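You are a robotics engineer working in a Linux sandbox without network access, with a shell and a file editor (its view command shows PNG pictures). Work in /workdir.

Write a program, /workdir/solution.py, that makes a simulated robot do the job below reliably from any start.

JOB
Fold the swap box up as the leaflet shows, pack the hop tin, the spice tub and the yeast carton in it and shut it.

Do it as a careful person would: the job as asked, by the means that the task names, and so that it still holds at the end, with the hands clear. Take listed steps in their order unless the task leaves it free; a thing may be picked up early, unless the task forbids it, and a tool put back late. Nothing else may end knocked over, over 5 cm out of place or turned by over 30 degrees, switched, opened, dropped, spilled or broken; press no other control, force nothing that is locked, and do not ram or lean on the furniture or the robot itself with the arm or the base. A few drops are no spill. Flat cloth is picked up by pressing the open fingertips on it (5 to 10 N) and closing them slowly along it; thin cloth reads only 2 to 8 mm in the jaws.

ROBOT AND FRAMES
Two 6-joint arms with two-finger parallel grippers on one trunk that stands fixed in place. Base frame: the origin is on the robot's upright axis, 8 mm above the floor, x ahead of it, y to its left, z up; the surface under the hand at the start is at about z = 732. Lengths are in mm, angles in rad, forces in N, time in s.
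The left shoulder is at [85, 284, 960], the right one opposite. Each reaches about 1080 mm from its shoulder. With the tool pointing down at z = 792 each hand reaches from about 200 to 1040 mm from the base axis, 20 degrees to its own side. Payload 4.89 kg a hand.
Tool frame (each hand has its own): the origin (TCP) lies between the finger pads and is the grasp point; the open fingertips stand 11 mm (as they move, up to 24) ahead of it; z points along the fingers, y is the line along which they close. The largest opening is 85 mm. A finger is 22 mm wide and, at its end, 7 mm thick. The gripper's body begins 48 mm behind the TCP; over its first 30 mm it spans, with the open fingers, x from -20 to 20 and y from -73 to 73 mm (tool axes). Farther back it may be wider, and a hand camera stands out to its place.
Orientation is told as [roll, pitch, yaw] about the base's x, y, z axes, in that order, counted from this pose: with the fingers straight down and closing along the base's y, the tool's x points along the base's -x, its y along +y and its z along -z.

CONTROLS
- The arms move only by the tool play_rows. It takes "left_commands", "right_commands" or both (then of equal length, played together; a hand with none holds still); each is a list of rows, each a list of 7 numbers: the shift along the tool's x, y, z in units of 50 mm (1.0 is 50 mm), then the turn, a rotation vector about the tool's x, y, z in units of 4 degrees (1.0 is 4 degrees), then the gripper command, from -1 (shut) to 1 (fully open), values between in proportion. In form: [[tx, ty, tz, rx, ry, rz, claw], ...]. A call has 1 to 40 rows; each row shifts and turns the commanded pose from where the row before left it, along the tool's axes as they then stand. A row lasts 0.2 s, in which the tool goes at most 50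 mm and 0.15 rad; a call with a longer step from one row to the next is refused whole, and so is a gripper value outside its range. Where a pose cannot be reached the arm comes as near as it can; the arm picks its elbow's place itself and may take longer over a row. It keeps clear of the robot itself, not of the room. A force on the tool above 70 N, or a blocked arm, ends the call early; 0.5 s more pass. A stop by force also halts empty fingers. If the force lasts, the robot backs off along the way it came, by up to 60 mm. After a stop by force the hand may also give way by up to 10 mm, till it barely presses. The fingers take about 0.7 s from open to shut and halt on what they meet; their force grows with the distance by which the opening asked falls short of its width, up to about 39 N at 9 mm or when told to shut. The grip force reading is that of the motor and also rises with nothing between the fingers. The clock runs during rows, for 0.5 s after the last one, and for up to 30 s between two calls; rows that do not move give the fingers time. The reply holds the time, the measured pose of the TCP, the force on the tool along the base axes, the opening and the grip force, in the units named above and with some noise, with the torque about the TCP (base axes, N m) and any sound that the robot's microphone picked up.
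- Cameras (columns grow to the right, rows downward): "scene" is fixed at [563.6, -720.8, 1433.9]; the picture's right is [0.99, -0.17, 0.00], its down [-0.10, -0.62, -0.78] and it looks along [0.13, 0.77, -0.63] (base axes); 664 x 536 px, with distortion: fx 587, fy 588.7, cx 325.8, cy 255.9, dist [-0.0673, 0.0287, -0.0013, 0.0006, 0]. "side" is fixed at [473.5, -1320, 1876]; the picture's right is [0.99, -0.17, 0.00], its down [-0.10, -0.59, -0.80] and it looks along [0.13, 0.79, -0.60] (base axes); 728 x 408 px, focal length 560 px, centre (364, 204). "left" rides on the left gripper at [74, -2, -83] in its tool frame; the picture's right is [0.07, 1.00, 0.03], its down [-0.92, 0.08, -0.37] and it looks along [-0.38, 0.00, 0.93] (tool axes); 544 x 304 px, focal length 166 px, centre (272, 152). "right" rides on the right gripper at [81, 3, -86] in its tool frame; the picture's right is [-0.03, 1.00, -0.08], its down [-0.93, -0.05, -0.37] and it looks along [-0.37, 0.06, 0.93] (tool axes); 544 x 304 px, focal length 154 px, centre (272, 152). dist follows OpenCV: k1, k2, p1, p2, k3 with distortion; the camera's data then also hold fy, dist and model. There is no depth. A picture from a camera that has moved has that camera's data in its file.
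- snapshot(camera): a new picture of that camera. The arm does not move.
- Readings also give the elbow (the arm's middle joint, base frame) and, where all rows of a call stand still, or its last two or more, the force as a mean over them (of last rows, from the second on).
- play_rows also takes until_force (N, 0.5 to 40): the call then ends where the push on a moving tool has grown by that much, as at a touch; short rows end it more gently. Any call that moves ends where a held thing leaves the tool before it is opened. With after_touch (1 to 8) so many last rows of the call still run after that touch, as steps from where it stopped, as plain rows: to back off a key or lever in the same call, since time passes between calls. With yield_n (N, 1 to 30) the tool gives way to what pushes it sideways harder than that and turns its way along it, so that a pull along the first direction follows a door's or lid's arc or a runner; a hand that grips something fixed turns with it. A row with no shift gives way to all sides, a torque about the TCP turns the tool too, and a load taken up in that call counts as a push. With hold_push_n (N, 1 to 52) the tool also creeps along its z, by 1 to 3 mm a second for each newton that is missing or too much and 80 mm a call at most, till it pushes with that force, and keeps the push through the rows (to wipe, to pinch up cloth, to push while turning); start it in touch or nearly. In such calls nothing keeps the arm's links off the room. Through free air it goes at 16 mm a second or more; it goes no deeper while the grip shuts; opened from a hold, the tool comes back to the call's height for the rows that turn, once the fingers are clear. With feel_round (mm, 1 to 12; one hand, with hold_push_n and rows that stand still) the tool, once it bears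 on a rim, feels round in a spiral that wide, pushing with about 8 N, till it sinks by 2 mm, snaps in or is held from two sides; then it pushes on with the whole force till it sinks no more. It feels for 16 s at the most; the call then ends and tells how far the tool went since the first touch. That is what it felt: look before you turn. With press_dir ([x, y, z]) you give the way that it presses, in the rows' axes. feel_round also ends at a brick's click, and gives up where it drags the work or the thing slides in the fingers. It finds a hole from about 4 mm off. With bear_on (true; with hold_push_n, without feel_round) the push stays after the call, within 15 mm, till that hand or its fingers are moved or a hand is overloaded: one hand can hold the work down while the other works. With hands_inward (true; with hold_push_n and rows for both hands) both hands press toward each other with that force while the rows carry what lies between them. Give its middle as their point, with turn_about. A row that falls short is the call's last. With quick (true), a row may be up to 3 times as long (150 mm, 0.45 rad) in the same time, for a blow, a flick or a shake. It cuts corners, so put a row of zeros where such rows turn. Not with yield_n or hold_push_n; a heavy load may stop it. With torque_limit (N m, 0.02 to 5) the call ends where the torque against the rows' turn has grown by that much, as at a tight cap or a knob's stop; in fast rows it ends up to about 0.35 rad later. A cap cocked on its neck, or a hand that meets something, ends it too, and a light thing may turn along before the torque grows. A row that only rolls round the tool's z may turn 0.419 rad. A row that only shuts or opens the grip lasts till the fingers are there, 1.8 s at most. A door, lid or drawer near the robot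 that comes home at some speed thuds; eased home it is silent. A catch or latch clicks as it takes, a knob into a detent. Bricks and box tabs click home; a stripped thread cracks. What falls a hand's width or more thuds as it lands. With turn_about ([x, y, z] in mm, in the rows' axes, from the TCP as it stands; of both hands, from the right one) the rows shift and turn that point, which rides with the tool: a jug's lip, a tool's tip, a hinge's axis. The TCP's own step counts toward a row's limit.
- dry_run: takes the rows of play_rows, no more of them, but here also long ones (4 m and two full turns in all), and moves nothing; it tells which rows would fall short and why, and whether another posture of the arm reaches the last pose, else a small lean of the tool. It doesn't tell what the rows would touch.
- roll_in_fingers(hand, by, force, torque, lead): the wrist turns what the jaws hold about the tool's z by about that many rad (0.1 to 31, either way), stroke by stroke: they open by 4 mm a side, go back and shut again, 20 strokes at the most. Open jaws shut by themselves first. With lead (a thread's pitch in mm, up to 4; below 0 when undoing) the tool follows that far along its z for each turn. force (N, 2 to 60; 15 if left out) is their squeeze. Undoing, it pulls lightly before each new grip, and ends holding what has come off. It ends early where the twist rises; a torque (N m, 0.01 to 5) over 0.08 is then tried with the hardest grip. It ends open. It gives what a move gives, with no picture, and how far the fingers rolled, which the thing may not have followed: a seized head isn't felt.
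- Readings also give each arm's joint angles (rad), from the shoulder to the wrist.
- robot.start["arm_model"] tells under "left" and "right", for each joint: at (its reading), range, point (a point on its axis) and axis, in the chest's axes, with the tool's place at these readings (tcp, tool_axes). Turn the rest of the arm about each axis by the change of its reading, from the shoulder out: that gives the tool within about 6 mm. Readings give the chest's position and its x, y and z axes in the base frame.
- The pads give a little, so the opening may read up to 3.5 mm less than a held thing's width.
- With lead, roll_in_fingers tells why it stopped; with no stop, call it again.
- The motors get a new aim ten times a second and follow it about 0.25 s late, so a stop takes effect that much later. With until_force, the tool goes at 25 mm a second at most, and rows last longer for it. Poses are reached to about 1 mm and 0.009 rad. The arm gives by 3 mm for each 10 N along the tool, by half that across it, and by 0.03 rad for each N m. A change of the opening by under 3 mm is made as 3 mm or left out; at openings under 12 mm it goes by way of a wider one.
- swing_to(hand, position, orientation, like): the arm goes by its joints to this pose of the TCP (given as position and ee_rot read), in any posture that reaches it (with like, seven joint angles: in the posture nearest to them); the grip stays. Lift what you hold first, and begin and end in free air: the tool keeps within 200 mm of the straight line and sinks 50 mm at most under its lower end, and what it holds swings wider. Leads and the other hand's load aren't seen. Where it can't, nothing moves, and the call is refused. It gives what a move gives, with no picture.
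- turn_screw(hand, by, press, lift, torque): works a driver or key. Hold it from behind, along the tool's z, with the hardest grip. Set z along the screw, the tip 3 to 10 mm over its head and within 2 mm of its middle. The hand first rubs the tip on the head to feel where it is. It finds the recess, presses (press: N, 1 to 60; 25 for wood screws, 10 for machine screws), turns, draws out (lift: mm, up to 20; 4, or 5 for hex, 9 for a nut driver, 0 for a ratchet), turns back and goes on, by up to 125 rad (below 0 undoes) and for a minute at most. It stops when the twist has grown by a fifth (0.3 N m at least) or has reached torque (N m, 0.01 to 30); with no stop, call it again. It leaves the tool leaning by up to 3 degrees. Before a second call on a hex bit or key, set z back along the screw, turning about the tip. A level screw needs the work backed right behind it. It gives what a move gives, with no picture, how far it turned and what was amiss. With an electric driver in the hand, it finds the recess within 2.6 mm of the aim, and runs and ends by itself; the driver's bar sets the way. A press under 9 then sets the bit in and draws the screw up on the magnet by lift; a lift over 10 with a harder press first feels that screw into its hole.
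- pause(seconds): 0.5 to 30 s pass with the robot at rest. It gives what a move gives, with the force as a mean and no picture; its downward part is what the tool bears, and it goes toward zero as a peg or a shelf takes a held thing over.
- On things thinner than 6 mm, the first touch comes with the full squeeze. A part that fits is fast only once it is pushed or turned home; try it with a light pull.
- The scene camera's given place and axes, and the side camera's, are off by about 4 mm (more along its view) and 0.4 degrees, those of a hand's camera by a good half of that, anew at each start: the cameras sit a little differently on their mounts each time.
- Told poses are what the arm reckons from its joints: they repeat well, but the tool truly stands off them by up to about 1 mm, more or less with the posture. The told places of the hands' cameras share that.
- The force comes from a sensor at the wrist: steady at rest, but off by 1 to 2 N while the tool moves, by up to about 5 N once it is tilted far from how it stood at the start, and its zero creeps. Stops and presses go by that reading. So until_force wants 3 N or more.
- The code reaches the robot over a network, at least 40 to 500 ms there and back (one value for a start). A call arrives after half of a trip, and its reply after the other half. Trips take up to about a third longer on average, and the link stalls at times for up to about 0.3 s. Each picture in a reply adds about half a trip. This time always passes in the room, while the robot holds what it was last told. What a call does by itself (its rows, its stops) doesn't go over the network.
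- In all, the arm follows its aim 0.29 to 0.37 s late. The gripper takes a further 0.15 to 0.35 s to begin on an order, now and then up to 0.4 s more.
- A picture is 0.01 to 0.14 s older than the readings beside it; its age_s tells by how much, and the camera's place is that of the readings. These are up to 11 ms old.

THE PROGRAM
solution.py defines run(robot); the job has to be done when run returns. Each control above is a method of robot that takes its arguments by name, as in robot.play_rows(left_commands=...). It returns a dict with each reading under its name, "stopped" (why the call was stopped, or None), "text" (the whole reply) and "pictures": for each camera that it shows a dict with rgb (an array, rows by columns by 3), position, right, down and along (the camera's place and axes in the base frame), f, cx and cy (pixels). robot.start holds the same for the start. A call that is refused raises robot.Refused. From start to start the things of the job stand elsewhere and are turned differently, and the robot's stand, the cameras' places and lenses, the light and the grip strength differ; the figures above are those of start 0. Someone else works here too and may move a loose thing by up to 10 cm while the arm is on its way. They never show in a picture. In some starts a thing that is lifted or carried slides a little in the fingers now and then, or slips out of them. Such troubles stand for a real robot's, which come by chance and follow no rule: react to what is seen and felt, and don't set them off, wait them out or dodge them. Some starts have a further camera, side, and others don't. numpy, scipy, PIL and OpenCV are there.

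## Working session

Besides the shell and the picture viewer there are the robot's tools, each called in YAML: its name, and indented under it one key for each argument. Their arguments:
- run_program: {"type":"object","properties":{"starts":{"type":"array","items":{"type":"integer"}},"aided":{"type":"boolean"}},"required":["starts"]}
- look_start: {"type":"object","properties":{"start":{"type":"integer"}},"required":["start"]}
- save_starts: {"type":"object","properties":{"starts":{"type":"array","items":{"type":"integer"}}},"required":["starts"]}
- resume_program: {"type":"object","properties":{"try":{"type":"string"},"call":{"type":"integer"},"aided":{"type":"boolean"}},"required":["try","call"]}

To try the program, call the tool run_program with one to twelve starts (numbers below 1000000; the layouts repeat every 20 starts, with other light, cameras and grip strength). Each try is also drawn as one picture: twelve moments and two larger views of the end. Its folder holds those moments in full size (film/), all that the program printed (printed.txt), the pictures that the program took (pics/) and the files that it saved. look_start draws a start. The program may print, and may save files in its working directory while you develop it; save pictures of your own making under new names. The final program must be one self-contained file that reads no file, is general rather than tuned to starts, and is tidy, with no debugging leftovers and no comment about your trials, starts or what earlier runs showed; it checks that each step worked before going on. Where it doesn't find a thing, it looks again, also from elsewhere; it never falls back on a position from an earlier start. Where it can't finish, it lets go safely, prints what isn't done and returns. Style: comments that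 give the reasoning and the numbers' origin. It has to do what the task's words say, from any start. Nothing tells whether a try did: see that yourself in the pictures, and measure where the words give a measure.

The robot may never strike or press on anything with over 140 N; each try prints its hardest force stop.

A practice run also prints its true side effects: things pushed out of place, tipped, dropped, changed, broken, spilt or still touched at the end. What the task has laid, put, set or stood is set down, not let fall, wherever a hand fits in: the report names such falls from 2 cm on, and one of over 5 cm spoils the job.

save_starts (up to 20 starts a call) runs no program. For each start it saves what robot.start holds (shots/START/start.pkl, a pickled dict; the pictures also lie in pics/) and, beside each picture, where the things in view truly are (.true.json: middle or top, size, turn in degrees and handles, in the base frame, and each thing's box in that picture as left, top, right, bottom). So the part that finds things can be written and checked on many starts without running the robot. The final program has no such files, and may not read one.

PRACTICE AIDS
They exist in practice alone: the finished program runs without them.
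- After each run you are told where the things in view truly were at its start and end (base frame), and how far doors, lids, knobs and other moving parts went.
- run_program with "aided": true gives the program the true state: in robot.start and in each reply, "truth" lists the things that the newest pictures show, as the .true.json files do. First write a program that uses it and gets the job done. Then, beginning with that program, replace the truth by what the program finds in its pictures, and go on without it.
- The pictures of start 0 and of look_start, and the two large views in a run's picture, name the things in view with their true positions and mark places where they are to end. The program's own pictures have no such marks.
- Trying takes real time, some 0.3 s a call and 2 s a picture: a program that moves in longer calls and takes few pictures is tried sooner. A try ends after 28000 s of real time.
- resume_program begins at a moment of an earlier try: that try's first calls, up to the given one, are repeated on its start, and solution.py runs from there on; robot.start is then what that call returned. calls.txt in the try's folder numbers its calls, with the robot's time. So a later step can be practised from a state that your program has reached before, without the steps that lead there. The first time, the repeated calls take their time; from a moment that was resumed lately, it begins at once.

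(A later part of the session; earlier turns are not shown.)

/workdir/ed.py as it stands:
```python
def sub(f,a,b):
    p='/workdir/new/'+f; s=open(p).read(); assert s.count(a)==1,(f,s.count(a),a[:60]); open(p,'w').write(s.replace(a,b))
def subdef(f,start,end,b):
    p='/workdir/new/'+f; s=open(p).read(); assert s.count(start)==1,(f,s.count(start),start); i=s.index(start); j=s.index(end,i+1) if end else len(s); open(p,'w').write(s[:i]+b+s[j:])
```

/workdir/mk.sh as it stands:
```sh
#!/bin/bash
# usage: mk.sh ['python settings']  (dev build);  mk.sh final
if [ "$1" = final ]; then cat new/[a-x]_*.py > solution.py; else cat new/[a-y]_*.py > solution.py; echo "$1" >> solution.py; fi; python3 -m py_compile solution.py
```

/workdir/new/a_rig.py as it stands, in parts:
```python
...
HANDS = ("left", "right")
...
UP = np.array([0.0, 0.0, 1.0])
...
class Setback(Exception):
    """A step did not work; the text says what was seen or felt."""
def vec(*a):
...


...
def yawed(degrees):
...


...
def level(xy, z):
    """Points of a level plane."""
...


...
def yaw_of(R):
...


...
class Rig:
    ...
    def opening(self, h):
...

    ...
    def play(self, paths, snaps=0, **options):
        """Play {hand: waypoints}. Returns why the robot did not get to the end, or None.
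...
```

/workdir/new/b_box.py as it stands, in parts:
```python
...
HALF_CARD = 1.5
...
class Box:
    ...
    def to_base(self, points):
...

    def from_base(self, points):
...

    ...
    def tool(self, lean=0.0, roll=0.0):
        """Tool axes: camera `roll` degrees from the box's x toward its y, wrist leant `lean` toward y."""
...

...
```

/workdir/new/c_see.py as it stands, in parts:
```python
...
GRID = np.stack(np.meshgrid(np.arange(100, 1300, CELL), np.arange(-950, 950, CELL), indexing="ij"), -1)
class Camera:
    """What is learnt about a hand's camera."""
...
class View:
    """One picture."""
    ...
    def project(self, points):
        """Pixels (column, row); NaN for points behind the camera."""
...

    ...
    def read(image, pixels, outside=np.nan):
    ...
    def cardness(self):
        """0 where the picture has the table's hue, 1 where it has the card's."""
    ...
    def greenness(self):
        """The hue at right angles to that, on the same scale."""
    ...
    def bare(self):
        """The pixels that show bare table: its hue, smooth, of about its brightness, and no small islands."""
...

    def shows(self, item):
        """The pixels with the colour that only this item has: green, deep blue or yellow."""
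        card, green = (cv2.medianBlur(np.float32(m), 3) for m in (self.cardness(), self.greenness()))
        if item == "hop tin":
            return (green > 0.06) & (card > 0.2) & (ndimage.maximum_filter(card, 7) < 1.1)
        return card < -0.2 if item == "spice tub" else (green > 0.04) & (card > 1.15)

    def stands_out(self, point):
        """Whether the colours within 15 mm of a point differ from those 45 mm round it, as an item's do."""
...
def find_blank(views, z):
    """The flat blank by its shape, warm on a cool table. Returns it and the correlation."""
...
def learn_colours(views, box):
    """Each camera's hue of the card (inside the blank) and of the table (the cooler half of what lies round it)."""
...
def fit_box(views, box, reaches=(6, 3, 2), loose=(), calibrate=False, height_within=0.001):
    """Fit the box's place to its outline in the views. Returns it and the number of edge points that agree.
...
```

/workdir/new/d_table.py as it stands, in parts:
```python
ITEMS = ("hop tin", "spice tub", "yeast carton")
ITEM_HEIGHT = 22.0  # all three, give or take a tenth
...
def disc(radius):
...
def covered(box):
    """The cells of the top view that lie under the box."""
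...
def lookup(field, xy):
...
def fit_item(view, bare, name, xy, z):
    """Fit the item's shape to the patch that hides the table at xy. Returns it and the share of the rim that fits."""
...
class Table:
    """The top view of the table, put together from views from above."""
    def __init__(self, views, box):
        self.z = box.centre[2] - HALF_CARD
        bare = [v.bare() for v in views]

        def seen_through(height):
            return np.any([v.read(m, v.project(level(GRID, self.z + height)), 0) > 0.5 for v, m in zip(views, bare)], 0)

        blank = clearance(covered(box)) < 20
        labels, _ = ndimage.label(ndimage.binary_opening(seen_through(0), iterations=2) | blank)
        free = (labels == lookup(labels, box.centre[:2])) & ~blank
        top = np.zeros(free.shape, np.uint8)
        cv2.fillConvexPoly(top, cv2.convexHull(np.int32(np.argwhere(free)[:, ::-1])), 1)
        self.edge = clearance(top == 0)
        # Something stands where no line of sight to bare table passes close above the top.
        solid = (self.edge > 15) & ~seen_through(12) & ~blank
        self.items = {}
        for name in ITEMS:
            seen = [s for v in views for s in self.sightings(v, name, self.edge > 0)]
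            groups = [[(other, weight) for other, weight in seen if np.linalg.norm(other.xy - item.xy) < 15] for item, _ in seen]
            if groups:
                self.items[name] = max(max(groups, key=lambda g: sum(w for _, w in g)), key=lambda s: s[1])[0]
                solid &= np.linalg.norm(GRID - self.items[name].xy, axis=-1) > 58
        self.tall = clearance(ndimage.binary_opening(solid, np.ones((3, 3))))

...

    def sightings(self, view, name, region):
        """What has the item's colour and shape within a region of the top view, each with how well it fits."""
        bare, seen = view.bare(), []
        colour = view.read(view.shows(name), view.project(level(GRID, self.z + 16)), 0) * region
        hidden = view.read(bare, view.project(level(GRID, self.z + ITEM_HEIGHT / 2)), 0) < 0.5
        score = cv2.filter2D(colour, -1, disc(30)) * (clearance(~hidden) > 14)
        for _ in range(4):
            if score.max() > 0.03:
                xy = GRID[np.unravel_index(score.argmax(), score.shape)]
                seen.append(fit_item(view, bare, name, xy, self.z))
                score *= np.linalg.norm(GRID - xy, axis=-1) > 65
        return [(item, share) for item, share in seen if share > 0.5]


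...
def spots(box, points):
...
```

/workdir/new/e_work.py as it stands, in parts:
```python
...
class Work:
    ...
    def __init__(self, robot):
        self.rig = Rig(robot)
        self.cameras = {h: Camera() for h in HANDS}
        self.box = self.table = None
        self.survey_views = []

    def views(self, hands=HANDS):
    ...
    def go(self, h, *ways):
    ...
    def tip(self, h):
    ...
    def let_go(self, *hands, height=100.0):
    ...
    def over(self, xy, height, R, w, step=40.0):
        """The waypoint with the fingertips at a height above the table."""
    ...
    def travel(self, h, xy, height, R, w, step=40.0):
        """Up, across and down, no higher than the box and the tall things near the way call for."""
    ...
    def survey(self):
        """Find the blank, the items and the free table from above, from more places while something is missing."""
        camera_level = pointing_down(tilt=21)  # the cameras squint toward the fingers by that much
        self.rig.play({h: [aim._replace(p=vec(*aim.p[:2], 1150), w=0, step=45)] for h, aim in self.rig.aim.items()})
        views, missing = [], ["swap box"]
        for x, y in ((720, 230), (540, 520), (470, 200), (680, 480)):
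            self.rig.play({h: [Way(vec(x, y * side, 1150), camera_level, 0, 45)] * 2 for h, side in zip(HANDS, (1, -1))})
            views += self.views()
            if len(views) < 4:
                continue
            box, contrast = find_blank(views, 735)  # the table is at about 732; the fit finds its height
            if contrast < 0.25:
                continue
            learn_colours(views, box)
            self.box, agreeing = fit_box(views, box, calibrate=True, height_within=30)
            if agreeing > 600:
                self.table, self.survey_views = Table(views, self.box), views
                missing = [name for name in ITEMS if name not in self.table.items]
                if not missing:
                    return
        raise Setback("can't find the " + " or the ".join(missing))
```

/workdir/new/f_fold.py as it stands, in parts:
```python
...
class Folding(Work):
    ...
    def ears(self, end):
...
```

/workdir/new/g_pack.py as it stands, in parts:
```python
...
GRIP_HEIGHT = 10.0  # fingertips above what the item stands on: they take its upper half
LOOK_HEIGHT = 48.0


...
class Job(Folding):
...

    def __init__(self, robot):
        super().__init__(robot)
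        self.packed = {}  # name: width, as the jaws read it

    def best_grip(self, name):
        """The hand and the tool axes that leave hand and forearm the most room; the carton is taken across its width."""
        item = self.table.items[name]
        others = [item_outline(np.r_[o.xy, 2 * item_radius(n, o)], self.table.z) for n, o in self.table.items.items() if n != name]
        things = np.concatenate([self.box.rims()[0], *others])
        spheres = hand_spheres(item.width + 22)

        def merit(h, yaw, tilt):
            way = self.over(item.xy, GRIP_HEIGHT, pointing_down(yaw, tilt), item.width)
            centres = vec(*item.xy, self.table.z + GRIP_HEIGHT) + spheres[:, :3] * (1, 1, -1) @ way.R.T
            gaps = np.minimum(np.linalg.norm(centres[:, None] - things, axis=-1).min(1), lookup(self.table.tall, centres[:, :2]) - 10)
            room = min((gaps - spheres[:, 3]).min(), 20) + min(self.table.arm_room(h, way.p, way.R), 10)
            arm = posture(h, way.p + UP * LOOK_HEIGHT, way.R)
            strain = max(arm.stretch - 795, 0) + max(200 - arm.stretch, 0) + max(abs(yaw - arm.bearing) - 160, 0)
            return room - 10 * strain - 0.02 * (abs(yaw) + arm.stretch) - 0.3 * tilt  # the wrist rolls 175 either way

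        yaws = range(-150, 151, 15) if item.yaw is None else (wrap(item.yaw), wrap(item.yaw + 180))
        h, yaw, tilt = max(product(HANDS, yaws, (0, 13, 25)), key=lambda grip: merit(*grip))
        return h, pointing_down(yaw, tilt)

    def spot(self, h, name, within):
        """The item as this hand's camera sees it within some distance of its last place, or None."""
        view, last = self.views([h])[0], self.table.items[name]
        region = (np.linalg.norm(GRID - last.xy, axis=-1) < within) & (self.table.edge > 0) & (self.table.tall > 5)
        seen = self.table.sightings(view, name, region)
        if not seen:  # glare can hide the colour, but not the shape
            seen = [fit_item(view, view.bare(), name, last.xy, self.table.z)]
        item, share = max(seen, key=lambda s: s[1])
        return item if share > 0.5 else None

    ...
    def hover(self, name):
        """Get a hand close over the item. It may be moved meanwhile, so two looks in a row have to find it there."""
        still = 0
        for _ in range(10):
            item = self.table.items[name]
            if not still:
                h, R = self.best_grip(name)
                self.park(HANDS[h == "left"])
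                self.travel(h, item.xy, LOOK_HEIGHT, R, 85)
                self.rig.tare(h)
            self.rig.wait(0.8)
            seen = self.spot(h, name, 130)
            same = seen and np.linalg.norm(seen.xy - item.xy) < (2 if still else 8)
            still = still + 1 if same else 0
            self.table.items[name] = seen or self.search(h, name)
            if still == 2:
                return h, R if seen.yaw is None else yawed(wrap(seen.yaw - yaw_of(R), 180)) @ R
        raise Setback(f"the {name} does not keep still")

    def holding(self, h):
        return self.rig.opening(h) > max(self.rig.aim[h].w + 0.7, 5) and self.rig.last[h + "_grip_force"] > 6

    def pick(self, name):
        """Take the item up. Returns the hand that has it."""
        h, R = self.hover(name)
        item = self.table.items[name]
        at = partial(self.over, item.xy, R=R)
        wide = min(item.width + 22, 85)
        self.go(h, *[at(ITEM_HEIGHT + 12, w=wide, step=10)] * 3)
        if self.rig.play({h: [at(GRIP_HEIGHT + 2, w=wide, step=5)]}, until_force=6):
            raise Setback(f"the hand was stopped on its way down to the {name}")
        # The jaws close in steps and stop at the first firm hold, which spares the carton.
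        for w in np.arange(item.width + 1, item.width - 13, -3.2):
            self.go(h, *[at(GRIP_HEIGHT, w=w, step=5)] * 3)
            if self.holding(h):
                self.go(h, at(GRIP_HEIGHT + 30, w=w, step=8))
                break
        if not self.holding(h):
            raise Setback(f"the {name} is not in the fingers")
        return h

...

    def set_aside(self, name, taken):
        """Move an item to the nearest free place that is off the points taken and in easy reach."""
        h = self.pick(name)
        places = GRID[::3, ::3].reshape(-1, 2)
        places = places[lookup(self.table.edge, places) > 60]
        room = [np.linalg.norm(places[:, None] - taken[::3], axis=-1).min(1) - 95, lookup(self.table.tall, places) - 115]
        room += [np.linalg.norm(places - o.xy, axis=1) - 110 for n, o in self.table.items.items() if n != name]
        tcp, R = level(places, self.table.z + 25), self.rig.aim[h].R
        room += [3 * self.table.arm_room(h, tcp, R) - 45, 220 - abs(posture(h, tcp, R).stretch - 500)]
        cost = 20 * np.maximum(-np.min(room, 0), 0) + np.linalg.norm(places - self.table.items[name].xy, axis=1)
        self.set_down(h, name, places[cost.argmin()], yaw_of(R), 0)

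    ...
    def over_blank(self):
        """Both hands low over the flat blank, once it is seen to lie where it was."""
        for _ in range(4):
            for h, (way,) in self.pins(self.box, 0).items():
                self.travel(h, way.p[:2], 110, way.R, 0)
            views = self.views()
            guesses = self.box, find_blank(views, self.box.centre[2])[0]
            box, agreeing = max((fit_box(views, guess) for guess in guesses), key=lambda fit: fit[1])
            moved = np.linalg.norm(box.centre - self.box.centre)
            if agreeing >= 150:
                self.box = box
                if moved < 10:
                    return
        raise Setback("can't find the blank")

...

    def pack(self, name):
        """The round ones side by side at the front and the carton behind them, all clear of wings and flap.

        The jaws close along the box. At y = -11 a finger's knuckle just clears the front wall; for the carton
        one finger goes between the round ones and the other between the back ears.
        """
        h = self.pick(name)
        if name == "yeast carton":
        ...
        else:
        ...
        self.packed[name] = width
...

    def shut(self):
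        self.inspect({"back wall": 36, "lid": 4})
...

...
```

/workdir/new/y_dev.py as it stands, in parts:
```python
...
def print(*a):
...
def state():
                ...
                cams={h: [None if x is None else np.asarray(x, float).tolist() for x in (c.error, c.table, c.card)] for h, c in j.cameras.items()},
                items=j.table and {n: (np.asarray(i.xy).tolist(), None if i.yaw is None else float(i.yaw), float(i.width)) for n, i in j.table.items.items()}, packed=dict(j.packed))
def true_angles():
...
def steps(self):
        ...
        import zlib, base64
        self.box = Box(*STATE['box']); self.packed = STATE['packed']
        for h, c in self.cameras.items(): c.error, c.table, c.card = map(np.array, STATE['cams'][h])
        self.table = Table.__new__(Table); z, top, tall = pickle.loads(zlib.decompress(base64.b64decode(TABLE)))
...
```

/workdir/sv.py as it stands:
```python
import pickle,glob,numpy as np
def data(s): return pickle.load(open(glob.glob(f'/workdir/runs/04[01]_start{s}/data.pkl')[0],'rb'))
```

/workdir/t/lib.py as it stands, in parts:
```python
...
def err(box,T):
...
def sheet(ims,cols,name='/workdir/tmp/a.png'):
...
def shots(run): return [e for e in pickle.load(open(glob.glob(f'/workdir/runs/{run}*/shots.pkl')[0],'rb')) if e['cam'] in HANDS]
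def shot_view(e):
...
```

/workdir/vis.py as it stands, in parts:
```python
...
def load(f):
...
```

View /workdir/tmp/a.png

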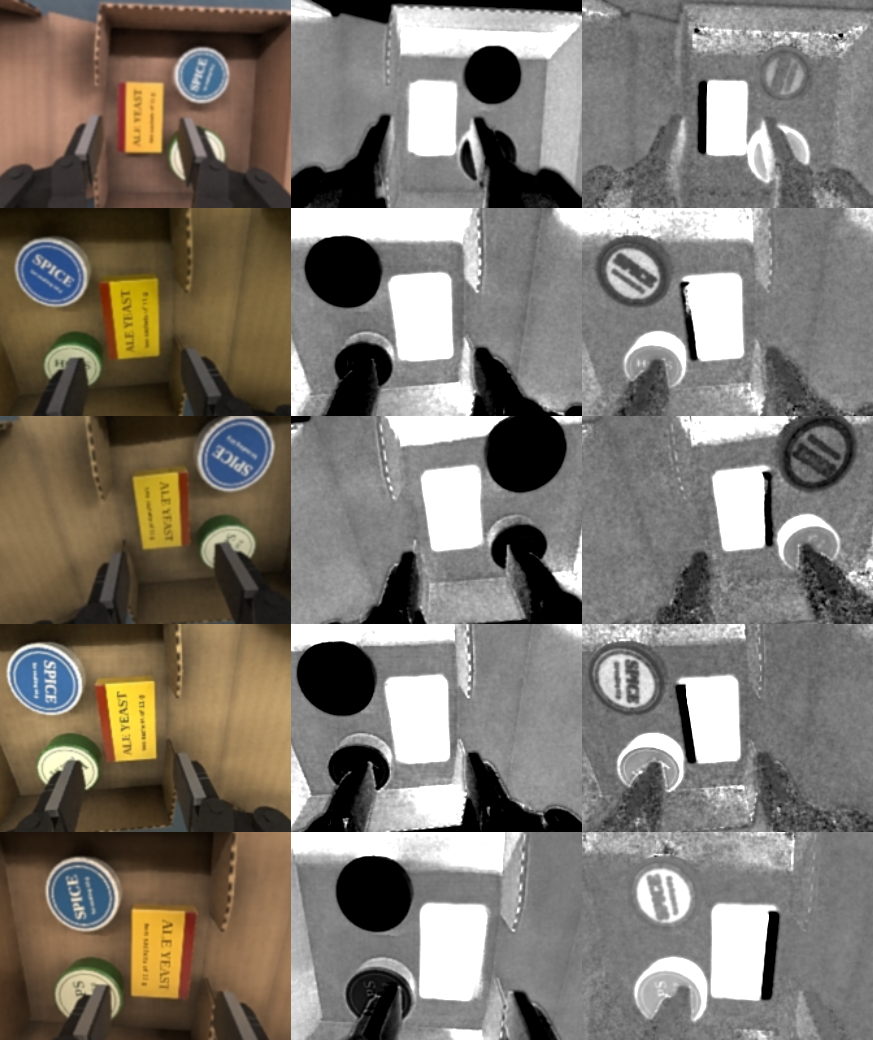

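```bash
cd /workdir; cat > /tmp/e.py <<'EOF'
exec(open('/workdir/ed.py').read())
sub('c_see.py','''    def shows(self, item):''','''    def backdrop(self):
        """The pixels that show what an item may stand on: bare table or card."""
        card = np.uint8((abs(self.cardness() - 1) < 0.18) & (abs(self.greenness()) < 0.05))
        return self.bare() | ndimage.binary_opening(cv2.medianBlur(card, 3), iterations=2)

    def shows(self, item):''')
sub('d_table.py','''seen = [s for v in views for s in self.sightings(v, name, self.edge > 0)]''','''seen = [s for v, mask in zip(views, bare) for s in self.sightings(v, mask, name, self.edge > 0)]''')
sub('d_table.py','''def sightings(self, view, name, region):''','''def sightings(self, view, bare, name, region):''')
sub('d_table.py','''        bare, seen = view.bare(), []
''','''        seen = []
''')
sub('g_pack.py','''LOOK_HEIGHT = 48.0
''','''LOOK_HEIGHT = 62.0  # just above the box's walls
# The round ones stand side by side and the carton behind them, all clear of where wings and flap come down.
# The jaws close along the box: at y = -11 a knuckle just clears the front wall, and for the carton one
# finger goes between the round ones and the other between the back ears.
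PLACES = {"hop tin": (-40, -11, 0), "spice tub": (40, -11, 0), "yeast carton": (0, 45, 0)}
''')
subdef('g_pack.py','''    def __init__(self, robot):''','''    def best_grip''','')
sub('g_pack.py','''        seen = self.table.sightings(view, name, region)
        if not seen:  # glare can hide the colour, but not the shape
            seen = [fit_item(view, view.bare(), name, last.xy, self.table.z)]
''','''        backdrop = view.backdrop()
        seen = self.table.sightings(view, backdrop, name, region)
        if not seen:  # glare can hide the colour, but not the shape
            seen = [fit_item(view, backdrop, name, last.xy, self.table.z)]
''')
subdef('g_pack.py','''    def holding(self, h):''','''    def set_aside''','''    def holding(self, h, force=2.5):
        return self.rig.opening(h) > max(self.rig.aim[h].w + 0.7, 5) and self.rig.last[h + "_grip_force"] > force

    def pick(self, name, h, R):
        """Take up the item that the hand hovers over."""
        item = self.table.items[name]
        at = partial(self.over, item.xy, R=R)
        wide = min(item.width + 22, 85)
        self.go(h, *[at(LOOK_HEIGHT, w=wide, step=10)] * 3)
        if self.rig.play({h: [at(GRIP_HEIGHT + 2, w=wide, step=5)]}, until_force=6):
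            raise Setback(f"the hand was stopped on its way down to the {name}")
        # The jaws close in steps and stop at the first firm hold, which spares the carton.
        for w in np.arange(item.width + 1, item.width - 13, -3.2):
            self.go(h, *[at(GRIP_HEIGHT, w=w, step=5)] * 3)
            if self.holding(h, 7):
                return
        raise Setback(f"the {name} is not in the fingers")

    def set_down(self, name, h, route, yaw, floor):
        """Carry the item low along the route and lower it till it stands on what lies `floor` above the table."""
        item, (_, R, w, _) = self.table.items[name], self.rig.aim[h]
        height = floor + GRIP_HEIGHT + ITEM_HEIGHT + 10
        R = yawed(yaw - yaw_of(R)) @ R
        try:
            for xy in route:
                self.travel(h, xy, height, R, w, 25)
                if not self.holding(h):
                    raise Setback(f"the {name} slipped out of the fingers")
        finally:
            self.table.items[name] = item._replace(xy=self.rig.tip(h)[:2], yaw=item.yaw and yaw_of(self.rig.aim[h].R))
        width = self.rig.opening(h)
        self.rig.play({h: [self.over(route[-1], floor + GRIP_HEIGHT - 5, R, w, 4)]}, until_force=4)
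        self.go(h, *[self.rig.aim[h]._replace(w=width + 8)] * 3)
        self.let_go(h, height=80)

''')
sub('g_pack.py','''        h = self.pick(name)
        places =''','''        h, R = self.hover(name)
        self.pick(name, h, R)
        places =''')
sub('g_pack.py','''tcp, R = level(places, self.table.z + 25), self.rig.aim[h].R''','''tcp = level(places, self.table.z + 25)''')
sub('g_pack.py','''self.set_down(h, name, places[cost.argmin()], yaw_of(R), 0)''','''self.set_down(name, h, [places[cost.argmin()]], yaw_of(R), 0)''')
subdef('g_pack.py','''    def pack(self, name):''','''    def shut(self):''','''    def route(self, start, goal):
        """Low round the raised lid rather than high over it, if there is table under that way."""
        x, y, _ = self.box.from_base(level(np.linspace(start, goal, 30), 0)).T
        corners = spots(self.box, [(165, min(y[0], 350)), (165, 20)])
        over_lid = ((abs(x) < 115) & (y > 100)).any()
        return [*corners, goal] if over_lid and x[0] > 200 - y[0] and lookup(self.table.edge, corners).min() > 20 else [goal]

    def pack(self, name):
        place = self.box.to_base(PLACES[name])
        h, R = self.hover(name)
        start = self.table.items[name].xy
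        if np.linalg.norm(start - place[:2]) < 8:  # one that slipped at the last moment already stands there
            return
        self.pick(name, h, R)
        self.set_down(name, h, self.route(start, place[:2]), yaw_of(self.box.tool()), 2 * HALF_CARD)
        if not self.views([h])[0].stands_out(place + UP * ITEM_HEIGHT):
            raise Setback(f"the {name} is not where it was set down")

''')
sub('y_dev.py',''', packed=dict(j.packed))''',')')
sub('y_dev.py',"""; self.packed = STATE['packed']""",'')
sub('y_dev.py',"""c.error, c.table, c.card = map(np.array, STATE['cams'][h])""","""c.error, c.table, c.card = map(np.array, STATE['cams'][h]); c.error = np.r_[c.error, 0][:7]""")
sub('e_work.py','''        self.survey_views = []
''','')
sub('e_work.py','''self.table, self.survey_views = Table(views, self.box), views''','''self.table = Table(views, self.box)''')
EOF
python3 /tmp/e.py; cat > t/t13.py <<'EOF'
exec(open('t/lib.py').read())
from multiprocessing import Pool
def one(r):
    A=shots(r[5:]); line=r[-2:]
    tb=Table.__new__(Table); z,top,tall=pickle.load(open(r+'/table.pkl','rb')); tb.z=z
    def test(e,name,mask):
        v=shot_view(e); t=e['truth'][name]; xy=np.array(t['centre'][:2])
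        s=tb.sightings(v,getattr(v,mask)(),name,np.linalg.norm(GRID-xy,axis=-1)<130)
        if not s: return 'NONE'
        i,sh=max(s,key=lambda s:s[1]); return '%.0f/%.1f'%(np.linalg.norm(i.xy-xy),sh)
    P=[e for e in A if e['where'].endswith('pack')]
    line+=' box: '+' '.join(test(e,n,'backdrop') for e,n in zip(P,ITEMS))+'  table:'
    for e in [e for e in A if e['where'].endswith('hover/spot')][1::2]:
        p=np.array(e['pic']['position'][:2]); n=min(ITEMS,key=lambda n:np.linalg.norm(np.array(e['truth'][n]['centre'][:2])-p-150*np.array(e['pic']['along'][:2])))
        line+=' '+n[0]+test(e,n,'bare')+'|'+test(e,n,'backdrop')
    return line
if __name__=='__main__':
    for l in Pool(2).imap(one,sorted(glob.glob('runs/049*'))+['runs/048_start66','runs/048_start87']): print(l,flush=True)
EOF
OMP_NUM_THREADS=1 timeout 560 python3 t/t13.py
cat > t/t10.py <<'EOF'
exec(open('t/lib.py').read())
A=shots('049_start70'); S=[e for e in A if 'survey' in e['where']]; st=A[len(S)]['state']; ims=[]
tb=Table.__new__(Table); tb.z=st['box'][0][2]-1.5; xy=vec(547,-568)
for e in S[:8]:
    if e['cam']=='left': continue
    e['state']=st; v=shot_view(e); p=v.project(vec(*xy,750)); print(e['n'],p,tb.sightings(v,v.bare(),'hop tin',np.linalg.norm(GRID-xy,axis=-1)<130),fit_item(v,v.bare(),'hop tin',xy,tb.z))
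    crop=lambda a: cv2.resize(cv2.getRectSubPix(np.float32(a),(70,50),tuple(map(float,p))),None,fx=4,fy=4,interpolation=0)
    ims+=[crop(v.rgb),crop(np.dstack([v.bare()*255,v.shows('hop tin')*255,v.bare()*0]))]
sheet(ims,4)
EOF
python3 t/t10.py
```

```text
62 box:   table: s3/1.0|3/1.0
63 box: 2/1.0 1/0.7 1/0.9  table: h1/1.0|1/1.0 s1/1.0|1/1.0 y2/0.9|2/0.9
68 box:   table:
70 box: 3/1.0 2/0.8 2/1.0  table: h1/1.0|1/1.0 s2/0.9|2/0.9 y2/1.0|2/1.0
71 box: 2/1.0 1/0.8 3/1.0  table: h0/1.0|0/1.0 s1/1.0|1/1.0 y3/1.0|3/1.0
72 box: 2/1.0 1/0.7 2/0.9  table: h1/1.0|1/1.0 h1/0.9|1/0.9 s2/1.0|2/1.0 y3/0.9|3/0.9 y2/0.9|2/0.9
73 box: 4/1.0 2/0.7 4/1.0  table: h3/1.0|3/1.0 s2/1.0|2/1.0 y2/1.0|2/1.0
74 box: 2/1.0 2/0.8 4/0.9  table: h3/1.0|3/1.0 s2/1.0|2/1.0 y2/1.0|2/1.0
75 box: 5/1.0 2/0.8 4/0.9  table: h3/1.0|3/1.0 s1/0.9|1/0.9 y1/1.0|1/1.0
76 box: 4/1.0 2/0.6 2/1.0  table: h3/1.0|3/1.0 s2/1.0|2/1.0 y1/1.0|1/1.0
77 box:   table:
78 box: 2/1.0 1/0.7 2/1.0  table: h1/1.0|1/1.0 s1/1.0|1/1.0 s1/1.0|1/1.0 y0/0.9|0/0.9
66 box: 2/1.0 0/0.6 1/0.9  table: h0/1.0|0/1.0 s1/1.0|1/1.0 y1/1.0|1/1.0
87 box: 1/1.0 0/0.7 1/0.9  table: y1/1.0|1/1.0 h2/0.7|2/0.7 h1/1.0|1/1.0 s1/0.8|1/0.8 y2/1.0|2/1.0
4 [158.9  93.4] [(Item(xy=array([ 546.6, -566.7]), yaw=None, width=np.float64(46.77035056745048)), np.float64(1.0))] (Item(xy=array([ 546.8, -566.6]), yaw=None, width=np.float64(46.78305414978173)), np.float64(1.0))
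7 [255.4 153.1] [] (Item(xy=array([ 546.9, -568.3]), yaw=None, width=np.float64(49.11671223507882)), np.float64(1.0))
10 [153.8 175.7] [(Item(xy=array([ 546.6, -567.7]), yaw=None, width=np.float64(47.060154251098496)), np.float64(1.0))] (Item(xy=array([ 546.5, -567.3]), yaw=None, width=np.float64(46.54811044592766)), np.float64(1.0))
13 [241.5 107.2] [] (Item(xy=array([ 545.9, -567.8]), yaw=None, width=np.float64(47.83950423338955)), np.float64(1.0))
```

View /workdir/tmp/a.png

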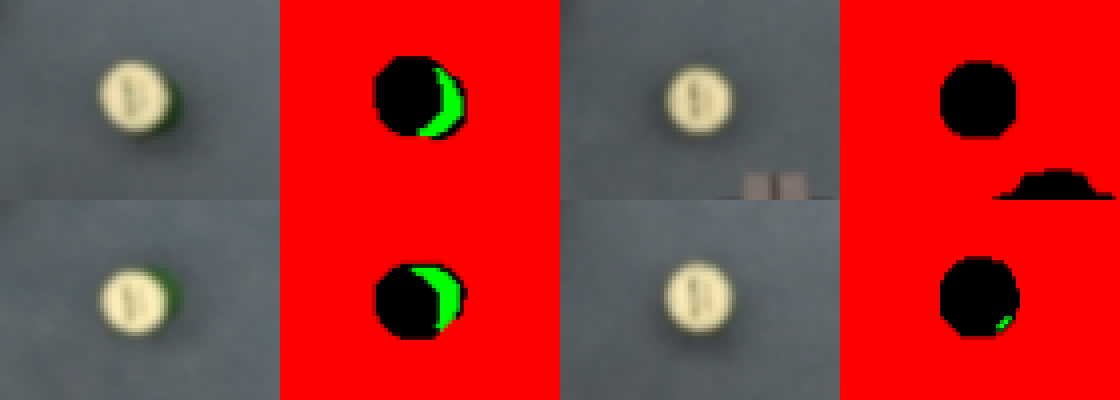

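```bash
cd /workdir; cat > t/t10.py <<'EOF'
exec(open('t/lib.py').read())
A=shots('049_start70'); S=[e for e in A if 'survey' in e['where']]; ims=[]
xy=vec(547,-568)
for n in (4,8):
    cams={h:Camera() for h in HANDS}; V=[View(cams[e['cam']],e['pic']) for e in S[:n]]
    b,c=find_blank(V,735); learn_colours(V,b); b,a=fit_box(V,b,calibrate=True,height_within=30); tb=Table(V,b)
    print(n,a,b.centre,list(tb.items),lookup(tb.edge,xy))
    for v in V[1::4]:
        sc=cv2.filter2D(v.read(v.shows('hop tin'), v.project(level(GRID, tb.z + 16)), 0)*(tb.edge>0),-1,disc(30)); print('  score',lookup(sc,xy),sc.max())
    ims.append(np.dstack([(tb.edge>0)*100+(tb.tall<0)*150,sc*1500,covered(b)*200]))
sheet(ims,2)
EOF
python3 t/t10.py
```

```text
4 2383 [ 618.9 -134.3  738.4] ['spice tub', 'yeast carton'] 225.49944567559362
  score 0.15507467 0.39461768
8 4469 [ 618.  -134.5  739.1] ['spice tub', 'yeast carton'] 225.49944567559362
  score 0.16195382 0.37213945
  score 0.21480054 0.37693584
```

View /workdir/tmp/a.png

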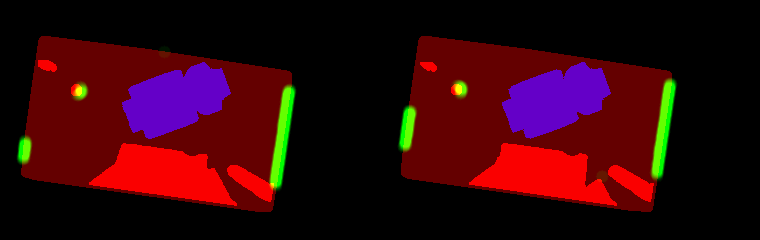

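```bash
cd /workdir; cat > /tmp/e.py <<'EOF'
exec(open('/workdir/ed.py').read())
sub('d_table.py','self.sightings(v, mask, name, self.edge > 0)','self.sightings(v, mask, name)')
sub('d_table.py','def sightings(self, view, bare, name, region):','def sightings(self, view, bare, name, region=True):')
sub('d_table.py','self.z + 16)), 0) * region\n','self.z + 16)), 0) * (region & (self.edge > 15))\n')
sub('d_table.py','''        for _ in range(4):
            if score.max() > 0.03:''','''        for _ in range(10):
            if score.max() > 0.03:''')
sub('g_pack.py',' & (self.table.edge > 0) & (self.table.tall > 5)',' & (self.table.tall > 5)')
EOF
python3 /tmp/e.py; cat > t/t14.py <<'EOF'
exec(open('t/lib.py').read())
from multiprocessing import Pool
def one(r):
    S=[e for e in shots(r[5:]) if 'survey' in e['where']][:4]; t0=time.time()
    cams={h:Camera() for h in HANDS}; V=[View(cams[e['cam']],e['pic']) for e in S]
    b,c=find_blank(V,735); learn_colours(V,b); b,a=fit_box(V,b,calibrate=True,height_within=30); tb=Table(V,b); T=S[-1]['truth']
    return ' '.join(map(str,[r[5:],a,err(b,T),[int(np.linalg.norm(tb.items[n].xy-T[n]['centre'][:2])) if n in tb.items else None for n in ITEMS],'%.0fs'%(time.time()-t0)]))
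if __name__=='__main__':
    for l in Pool(2).imap(one,sorted(glob.glob('runs/04[589]*'))): print(l,flush=True)
EOF
OMP_NUM_THREADS=1 timeout 560 python3 t/t14.py
```

```text
045_start60 2223 [-1.6  1.3  2.6  0.2] [1, 3, 2] 2s
045_start61 2535 [-1.6  1.3 -0.4 -0.2] [2, 2, 4] 2s
045_start64 2604 [ 0.4 -0.4  1.  -0.4] [3, 1, 2] 2s
045_start65 2153 [-2.  -0.1  3.1  0. ] [3, 3, 2] 2s
045_start67 1592 [1.9 1.9 0.5 0.2] [4, 2, 2] 2s
045_start69 1798 [-0.9  0.5  0.3 -0.1] [1, 0, 0] 2s
048_start66 2031 [ 0.2  0.9 -0.3 -0.3] [2, 2, 1] 2s
048_start70 2379 [ 1.8 -0.4 -0.1  0.4] [1, 1, 1] 2s
048_start74 2065 [-0.7  2.2  3.3 -0.1] [0, 1, 2] 2s
048_start77 2180 [ 0.9  0.5  2.9 -0.3] [0, 2, 1] 2s
048_start80 2342 [ 0.5 -0.2  4.5  0.2] [1, 1, 1] 2s
048_start87 1753 [ 0.7  0.5 -2.   0.3] [2, 2, 0] 2s
049_start62 2285 [-0.2 -1.7  4.5 -0.2] [3, 2, 1] 2s
049_start63 2502 [ 0.6  1.3 -2.   0.3] [2, 0, 1] 2s
049_start68 1734 [ 0.4 -0.7  5.8 -0.1] [0, 0, 0] 2s
049_start70 2383 [ 1.9 -0.3 -0.6  0.4] [1, 5, 2] 2s
049_start71 2179 [-1.6  0.2  3.2  0.2] [2, 3, 2] 2s
049_start72 2106 [-2.6  2.8  3.2  0.3] [3, 1, 4] 2s
049_start73 2379 [ 0.6  1.9  2.5 -0.3] [3, 1, 5] 2s
049_start74 2061 [-1.1  2.2  3.2 -0.2] [0, 1, 2] 2s
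049_start75 2276 [-0.8  2.5  1.7  0. ] [3, 2, 1] 2s
049_start76 1791 [-0.8 -0.2  2.2 -0.5] [1, 1, 1] 2s
049_start77 2176 [ 0.7  0.6  3.3 -0.3] [0, 2, 1] 2s
049_start78 2283 [-2.  -1.9 -0.7  0.1] [2, 4, 2] 2s
```

```bash
cd /workdir; cat > /tmp/e.py <<'EOF'
exec(open('/workdir/ed.py').read())
subdef('g_pack.py','''        x, y, _ = self.box.from_base(level(np.linspace(start, goal''','''    def pack(self''','''        def over_lid(end):
            x, y, _ = self.box.from_base(level(np.linspace(start, end, 30), 0)).T
            return ((abs(x) < 115) & (y > 100) & (y < 310)).any()

        corners = spots(self.box, [(165, min(self.box.from_base(level(start, 0))[1], 350)), (165, 20)])
        if over_lid(goal) and not over_lid(corners[0]) and lookup(self.table.edge, corners).min() > 20:
            return [*corners, goal]
        return [goal]

''')
EOF
python3 /tmp/e.py; ./mk.sh
```

```text
(no output)
```

run_program:
  starts: [100,101,102,104,105,106,107,108,109,117,119]
  aided: true

```text
start 100: the program ran to its end; ended at 712 s after 289 calls; force stops 0; side effects: none; picture: runs/050_start100/film.png
truly, at the start (base frame, mm): swap box middle [659.0, 117.0, 734.0], turned -140.0 degrees; hop tin middle [678.0, 395.0, 743.0], turned 141.0 degrees; swap box inside top [660.0, 116.0, 735.0], turned -140.0 degrees; spice tub middle [574.0, 366.0, 743.0], turned 111.0 degrees; yeast carton middle [729.0, -290.0, 742.0], turned 155.0 degrees; swap box right back ear middle [643.0, -38.0, 734.0], turned to 0.0 degrees (shut 90.0, open 0.0); swap box right lid wing middle [720.0, -113.0, 734.0], turned to 0.0 degrees (shut 90.0, open 0.0); swap box left front ear middle [676.0, 272.0, 734.0], turned to -0.0 degrees (shut 90.0, open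 0.0); swap box right side middle [573.0, 44.0, 734.0], turned to -0.0 degrees (shut 90.0, open 0.0); swap box inner wall middle [551.0, 245.0, 734.0], turned to -0.0 degrees (shut 90.0, open 0.0); swap box wall top middle [570.0, 222.0, 734.0], turned to -0.0 degrees (shut 90.0, open 0.0); swap box back wall middle [729.0, 34.0, 734.0], turned to -0.0 degrees (shut 90.0, open 0.0); bag of trail mix middle [927.0, 639.0, 827.0], turned 126.0 degrees; swap box lid middle [796.0, -44.0, 734.0], turned to 0.0 degrees (shut 90.0, open 0.0); swap box front wall middle [589.0, 200.0, 734.0], turned to -0.0 degrees (shut 90.0, open 0.0); swap box right front ear middle [504.0, 126.0, 734.0], turned to -0.0 degrees (shut 90.0, open 0.0)
truly, at the end (base frame, mm): swap box middle [623.0, 109.0, 734.0], turned -167.0 degrees; hop tin middle [659.0, 127.0, 746.0], turned -146.0 degrees; swap box inside top [623.0, 107.0, 735.0], turned -167.0 degrees; spice tub middle [580.0, 109.0, 746.0], turned 124.0 degrees; yeast carton middle [634.0, 63.0, 745.0], turned -167.0 degrees; swap box wall top middle [604.0, 185.0, 786.0], turned to 94.0 degrees (shut 90.0, open 0.0); swap box front wall middle [604.0, 189.0, 760.0], turned to 89.5 degrees (shut 90.0, open 0.0); swap box inner wall middle [605.0, 182.0, 760.0], turned to 85.2 degrees (shut 90.0, open 0.0); swap box back wall middle [642.0, 29.0, 760.0], turned to 87.8 degrees (shut 90.0, open 0.0); swap box lid flap middle [606.0, 177.0, 758.0], turned to 85.1 degrees (shut 90.0, open 0.0); swap box left front ear middle [660.0, 199.0, 760.0], turned to 89.6 degrees (shut 90.0, open 0.0); swap box right back ear middle [585.0, 20.0, 760.0], turned to 89.5 degrees (shut 90.0, open 0.0); swap box left back ear middle [697.0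, 46.0, 760.0], turned to 89.5 degrees (shut 90.0, open 0.0); swap box lid middle [624.0, 102.0, 783.0], turned to 94.7 degrees (shut 90.0, open 0.0); swap box right lid wing middle [546.0, 86.0, 763.0], turned to 94.7 degrees (shut 90.0, open 0.0); swap box left lid wing middle [702.0, 123.0, 763.0], turned to 95.3 degrees (shut 90.0, open 0.0)
truly, parts that move: swap box right back ear turns from 90 (shut) to 0 (open) degrees: 0 at the start, -53.6 to 146.5 on the way, 89.5 at the end; swap box right lid wing turns from 90 (shut) to 0 (open) degrees: 0 at the start, 0 to 160.6 on the way, 94.7 at the end; swap box left front ear turns from 90 (shut) to 0 (open) degrees: -0 at the start, -51.6 to 145.5 on the way, 89.6 at the end; swap box right side turns from 90 (shut) to 0 (open) degrees: -0 at the start, -0 to 153.3 on the way, 89.8 at the end; swap box inner wall turns from 90 (shut) to 0 (open) degrees: -0 at the start, -0 to 111.1 on the way, 85.2 at the end; swap box wall top turns from 90 (shut) to 0 (open) degrees: -0 at the start, -0 to 97.9 on the way, 94 at the end; swap box back wall turns from 90 (shut) to 0 (open) degrees: -0 at the start, -0.1 to 90.5 on the way, 87.8 at the end; swap box lid turns from 90 (shut) to 0 (open) degrees: 0 at the start, 0 to 94.7 on the way, 94.7 at the end

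start 101: the program ran to its end; ended at 705 s after 275 calls; force stops 0; side effects: none; picture: runs/050_start101/film.png
truly, at the start (base frame, mm): swap box middle [629.0, 36.0, 737.0], turned -157.0 degrees; hop tin middle [570.0, 422.0, 747.0], turned 108.0 degrees; swap box inside top [630.0, 35.0, 739.0], turned -157.0 degrees; spice tub middle [719.0, 303.0, 747.0], turned 117.0 degrees; yeast carton middle [848.0, -360.0, 746.0], turned 137.0 degrees; swap box right back ear middle [567.0, -107.0, 737.0], turned to 0.0 degrees (shut 90.0, open 0.0); swap box right lid wing middle [618.0, -201.0, 737.0], turned to 0.0 degrees (shut 90.0, open 0.0); swap box right side middle [525.0, -8.0, 737.0], turned to -0.0 degrees (shut 90.0, open 0.0); swap box back wall middle [671.0, -64.0, 737.0], turned to -0.0 degrees (shut 90.0, open 0.0); swap box lid middle [711.0, -159.0, 737.0], turned to 0.0 degrees (shut 90.0, open 0.0); screen cleaner middle [850.0, 462.0, 806.0], turned 159.0 degrees; swap box lid flap middle [749.0, -249.0, 737.0], turned to 0.0 degrees (shut 90.0, open 0.0); swap box right front ear middle [484.0, 92.0, 737.0], turned to -0.0 degrees (shut 90.0, open 0.0); swap box left lid wing middle [807.0, -122.0, 737.0], turned to 0.0 degrees (shut 90.0, open 0.0); swap box inner wall middle [565.0, 191.0, 737.0], turned to -0.0 degrees (shut 90.0, open 0.0); swap box left back ear middle [775.0, -19.0, 737.0], turned to 0.0 degrees (shut 90.0, open 0.0)
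truly, at the end (base frame, mm): swap box middle [630.0, 45.0, 737.0], turned -164.0 degrees; hop tin middle [665.0, 64.0, 750.0], turned 125.0 degrees; swap box inside top [631.0, 44.0, 739.0], turned -164.0 degrees; spice tub middle [587.0, 41.0, 750.0], turned 134.0 degrees; yeast carton middle [644.0, -1.0, 749.0], turned -164.0 degrees; swap box wall top middle [608.0, 121.0, 790.0], turned to 94.1 degrees (shut 90.0, open 0.0); swap box back wall middle [654.0, -34.0, 764.0], turned to 87.8 degrees (shut 90.0, open 0.0); swap box front wall middle [607.0, 124.0, 764.0], turned to 89.5 degrees (shut 90.0, open 0.0); swap box inner wall middle [609.0, 117.0, 764.0], turned to 85.2 degrees (shut 90.0, open 0.0); swap box lid flap middle [610.0, 113.0, 762.0], turned to 85.0 degrees (shut 90.0, open 0.0); swap box right back ear middle [598.0, -46.0, 764.0], turned to 89.5 degrees (shut 90.0, open 0.0); swap box right front ear middle [553.0, 104.0, 764.0], turned to 89.6 degrees (shut 90.0, open 0.0); swap box left back ear middle [707.0, -14.0, 764.0], turned to 89.5 degrees (shut 90.0, open 0.0); swap box left front ear middle [663.0, 137.0, 764.0], turned to 89.6 degrees (shut 90.0, open 0.0); swap box lid middle [632.0, 39.0, 787.0], turned to 94.7 degrees (shut 90.0, open 0.0); swap box right lid wing middle [555.0, 18.0, 767.0], turned to 95.0 degrees (shut 90.0, open 0.0)
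truly, parts that move: swap box right back ear turns from 90 (shut) to 0 (open) degrees: 0 at the start, -51.7 to 146.9 on the way, 89.5 at the end; swap box right lid wing turns from 90 (shut) to 0 (open) degrees: 0 at the start, 0 to 161.3 on the way, 95 at the end; swap box right side turns from 90 (shut) to 0 (open) degrees: -0 at the start, -0 to 152.8 on the way, 89.9 at the end; swap box back wall turns from 90 (shut) to 0 (open) degrees: -0 at the start, -0.1 to 90.5 on the way, 87.8 at the end; swap box lid turns from 90 (shut) to 0 (open) degrees: 0 at the start, 0 to 94.7 on the way, 94.7 at the end; swap box lid flap turns from 90 (shut) to 0 (open) degrees: 0 at the start, 0 to 98.9 on the way, 85 at the end; swap box right front ear turns from 90 (shut) to 0 (open) degrees: -0 at the start, -51.7 to 145.3 on the way, 89.6 at the end; swap box left lid wing turns from 90 (shut) to 0 (open) degrees: 0 at the start, 0 to 161.8 on the way, 95.6 at the end

start 102: the program ran to its end; ended at 763 s after 327 calls; force stops 0; side effects: none; picture: runs/050_start102/film.png
truly, at the start (base frame, mm): swap box middle [561.0, -7.0, 738.0], turned -27.0 degrees; hop tin middle [473.0, 452.0, 747.0], turned 119.0 degrees; swap box inside top [562.0, -5.0, 739.0], turned -27.0 degrees; spice tub middle [681.0, -217.0, 747.0], turned 115.0 degrees; yeast carton middle [425.0, 267.0, 747.0], turned -53.0 degrees; swap box front wall middle [512.0, -103.0, 738.0], turned to -0.0 degrees (shut 90.0, open 0.0); swap box wall top middle [498.0, -129.0, 738.0], turned to -0.0 degrees (shut 90.0, open 0.0); swap box right front ear middle [613.0, -154.0, 738.0], turned to -0.0 degrees (shut 90.0, open 0.0); swap box inner wall middle [485.0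, -156.0, 738.0], turned to -0.0 degrees (shut 90.0, open 0.0); swap box right side middle [662.0, -58.0, 738.0], turned to -0.0 degrees (shut 90.0, open 0.0); marmalade jar middle [621.0, 602.0, 790.0], turned 113.0 degrees; swap box left front ear middle [412.0, -51.0, 738.0], turned to -0.0 degrees (shut 90.0, open 0.0); swap box left side middle [461.0, 45.0, 738.0], turned to -0.0 degrees (shut 90.0, open 0.0); swap box back wall middle [611.0, 90.0, 738.0], turned to -0.0 degrees (shut 90.0, open 0.0); swap box lid flap middle [703.0, 269.0, 738.0], turned to 0.0 degrees (shut 90.0, open 0.0); swap box left lid wing middle [568.0, 231.0, 738.0], turned to 0.0 degrees (shut 90.0, open 0.0)
truly, at the end (base frame, mm): swap box middle [598.0, -108.0, 738.0], turned -1.0 degrees; hop tin middle [636.0, -118.0, 750.0], turned 118.0 degrees; swap box inside top [598.0, -106.0, 739.0], turned -1.0 degrees; spice tub middle [557.0, -116.0, 750.0], turned 111.0 degrees; yeast carton middle [598.0, -62.0, 750.0], turned -2.0 degrees; swap box wall top middle [596.0, -186.0, 791.0], turned to 93.8 degrees (shut 90.0, open 0.0); swap box back wall middle [599.0, -25.0, 765.0], turned to 87.8 degrees (shut 90.0, open 0.0); swap box front wall middle [596.0, -189.0, 765.0], turned to 89.5 degrees (shut 90.0, open 0.0); swap box inner wall middle [596.0, -182.0, 764.0], turned to 85.4 degrees (shut 90.0, open 0.0); swap box lid flap middle [596.0, -178.0, 762.0], turned to 85.0 degrees (shut 90.0, open 0.0); swap box left back ear middle [542.0, -28.0, 764.0], turned to 89.5 degrees (shut 90.0, open 0.0); swap box right front ear middle [653.0, -187.0, 765.0], turned to 89.6 degrees (shut 90.0, open 0.0); swap box right back ear middle [657.0, -30.0, 765.0], turned to 89.5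 degrees (shut 90.0, open 0.0); swap box left front ear middle [539.0, -185.0, 764.0], turned to 89.6 degrees (shut 90.0, open 0.0); swap box lid middle [598.0, -100.0, 788.0], turned to 94.7 degrees (shut 90.0, open 0.0); swap box left lid wing middle [518.0, -101.0, 767.0], turned to 95.6 degrees (shut 90.0, open 0.0)
truly, parts that move: swap box front wall turns from 90 (shut) to 0 (open) degrees: -0 at the start, -0 to 90.6 on the way, 89.5 at the end; swap box wall top turns from 90 (shut) to 0 (open) degrees: -0 at the start, -0 to 98.1 on the way, 93.8 at the end; swap box right front ear turns from 90 (shut) to 0 (open) degrees: -0 at the start, -41.9 to 143.9 on the way, 89.6 at the end; swap box inner wall turns from 90 (shut) to 0 (open) degrees: -0 at the start, -1.4 to 111.6 on the way, 85.4 at the end; swap box right side turns from 90 (shut) to 0 (open) degrees: -0 at the start, -0 to 150.2 on the way, 89.7 at the end; swap box left front ear turns from 90 (shut) to 0 (open) degrees: -0 at the start, -56.7 to 147.3 on the way, 89.6 at the end; swap box left side turns from 90 (shut) to 0 (open) degrees: -0 at the start, -0 to 154.2 on the way, 90.3 at the end; swap box back wall turns from 90 (shut) to 0 (open) degrees: -0 at the start, -0.1 to 90.5 on the way, 87.8 at the end

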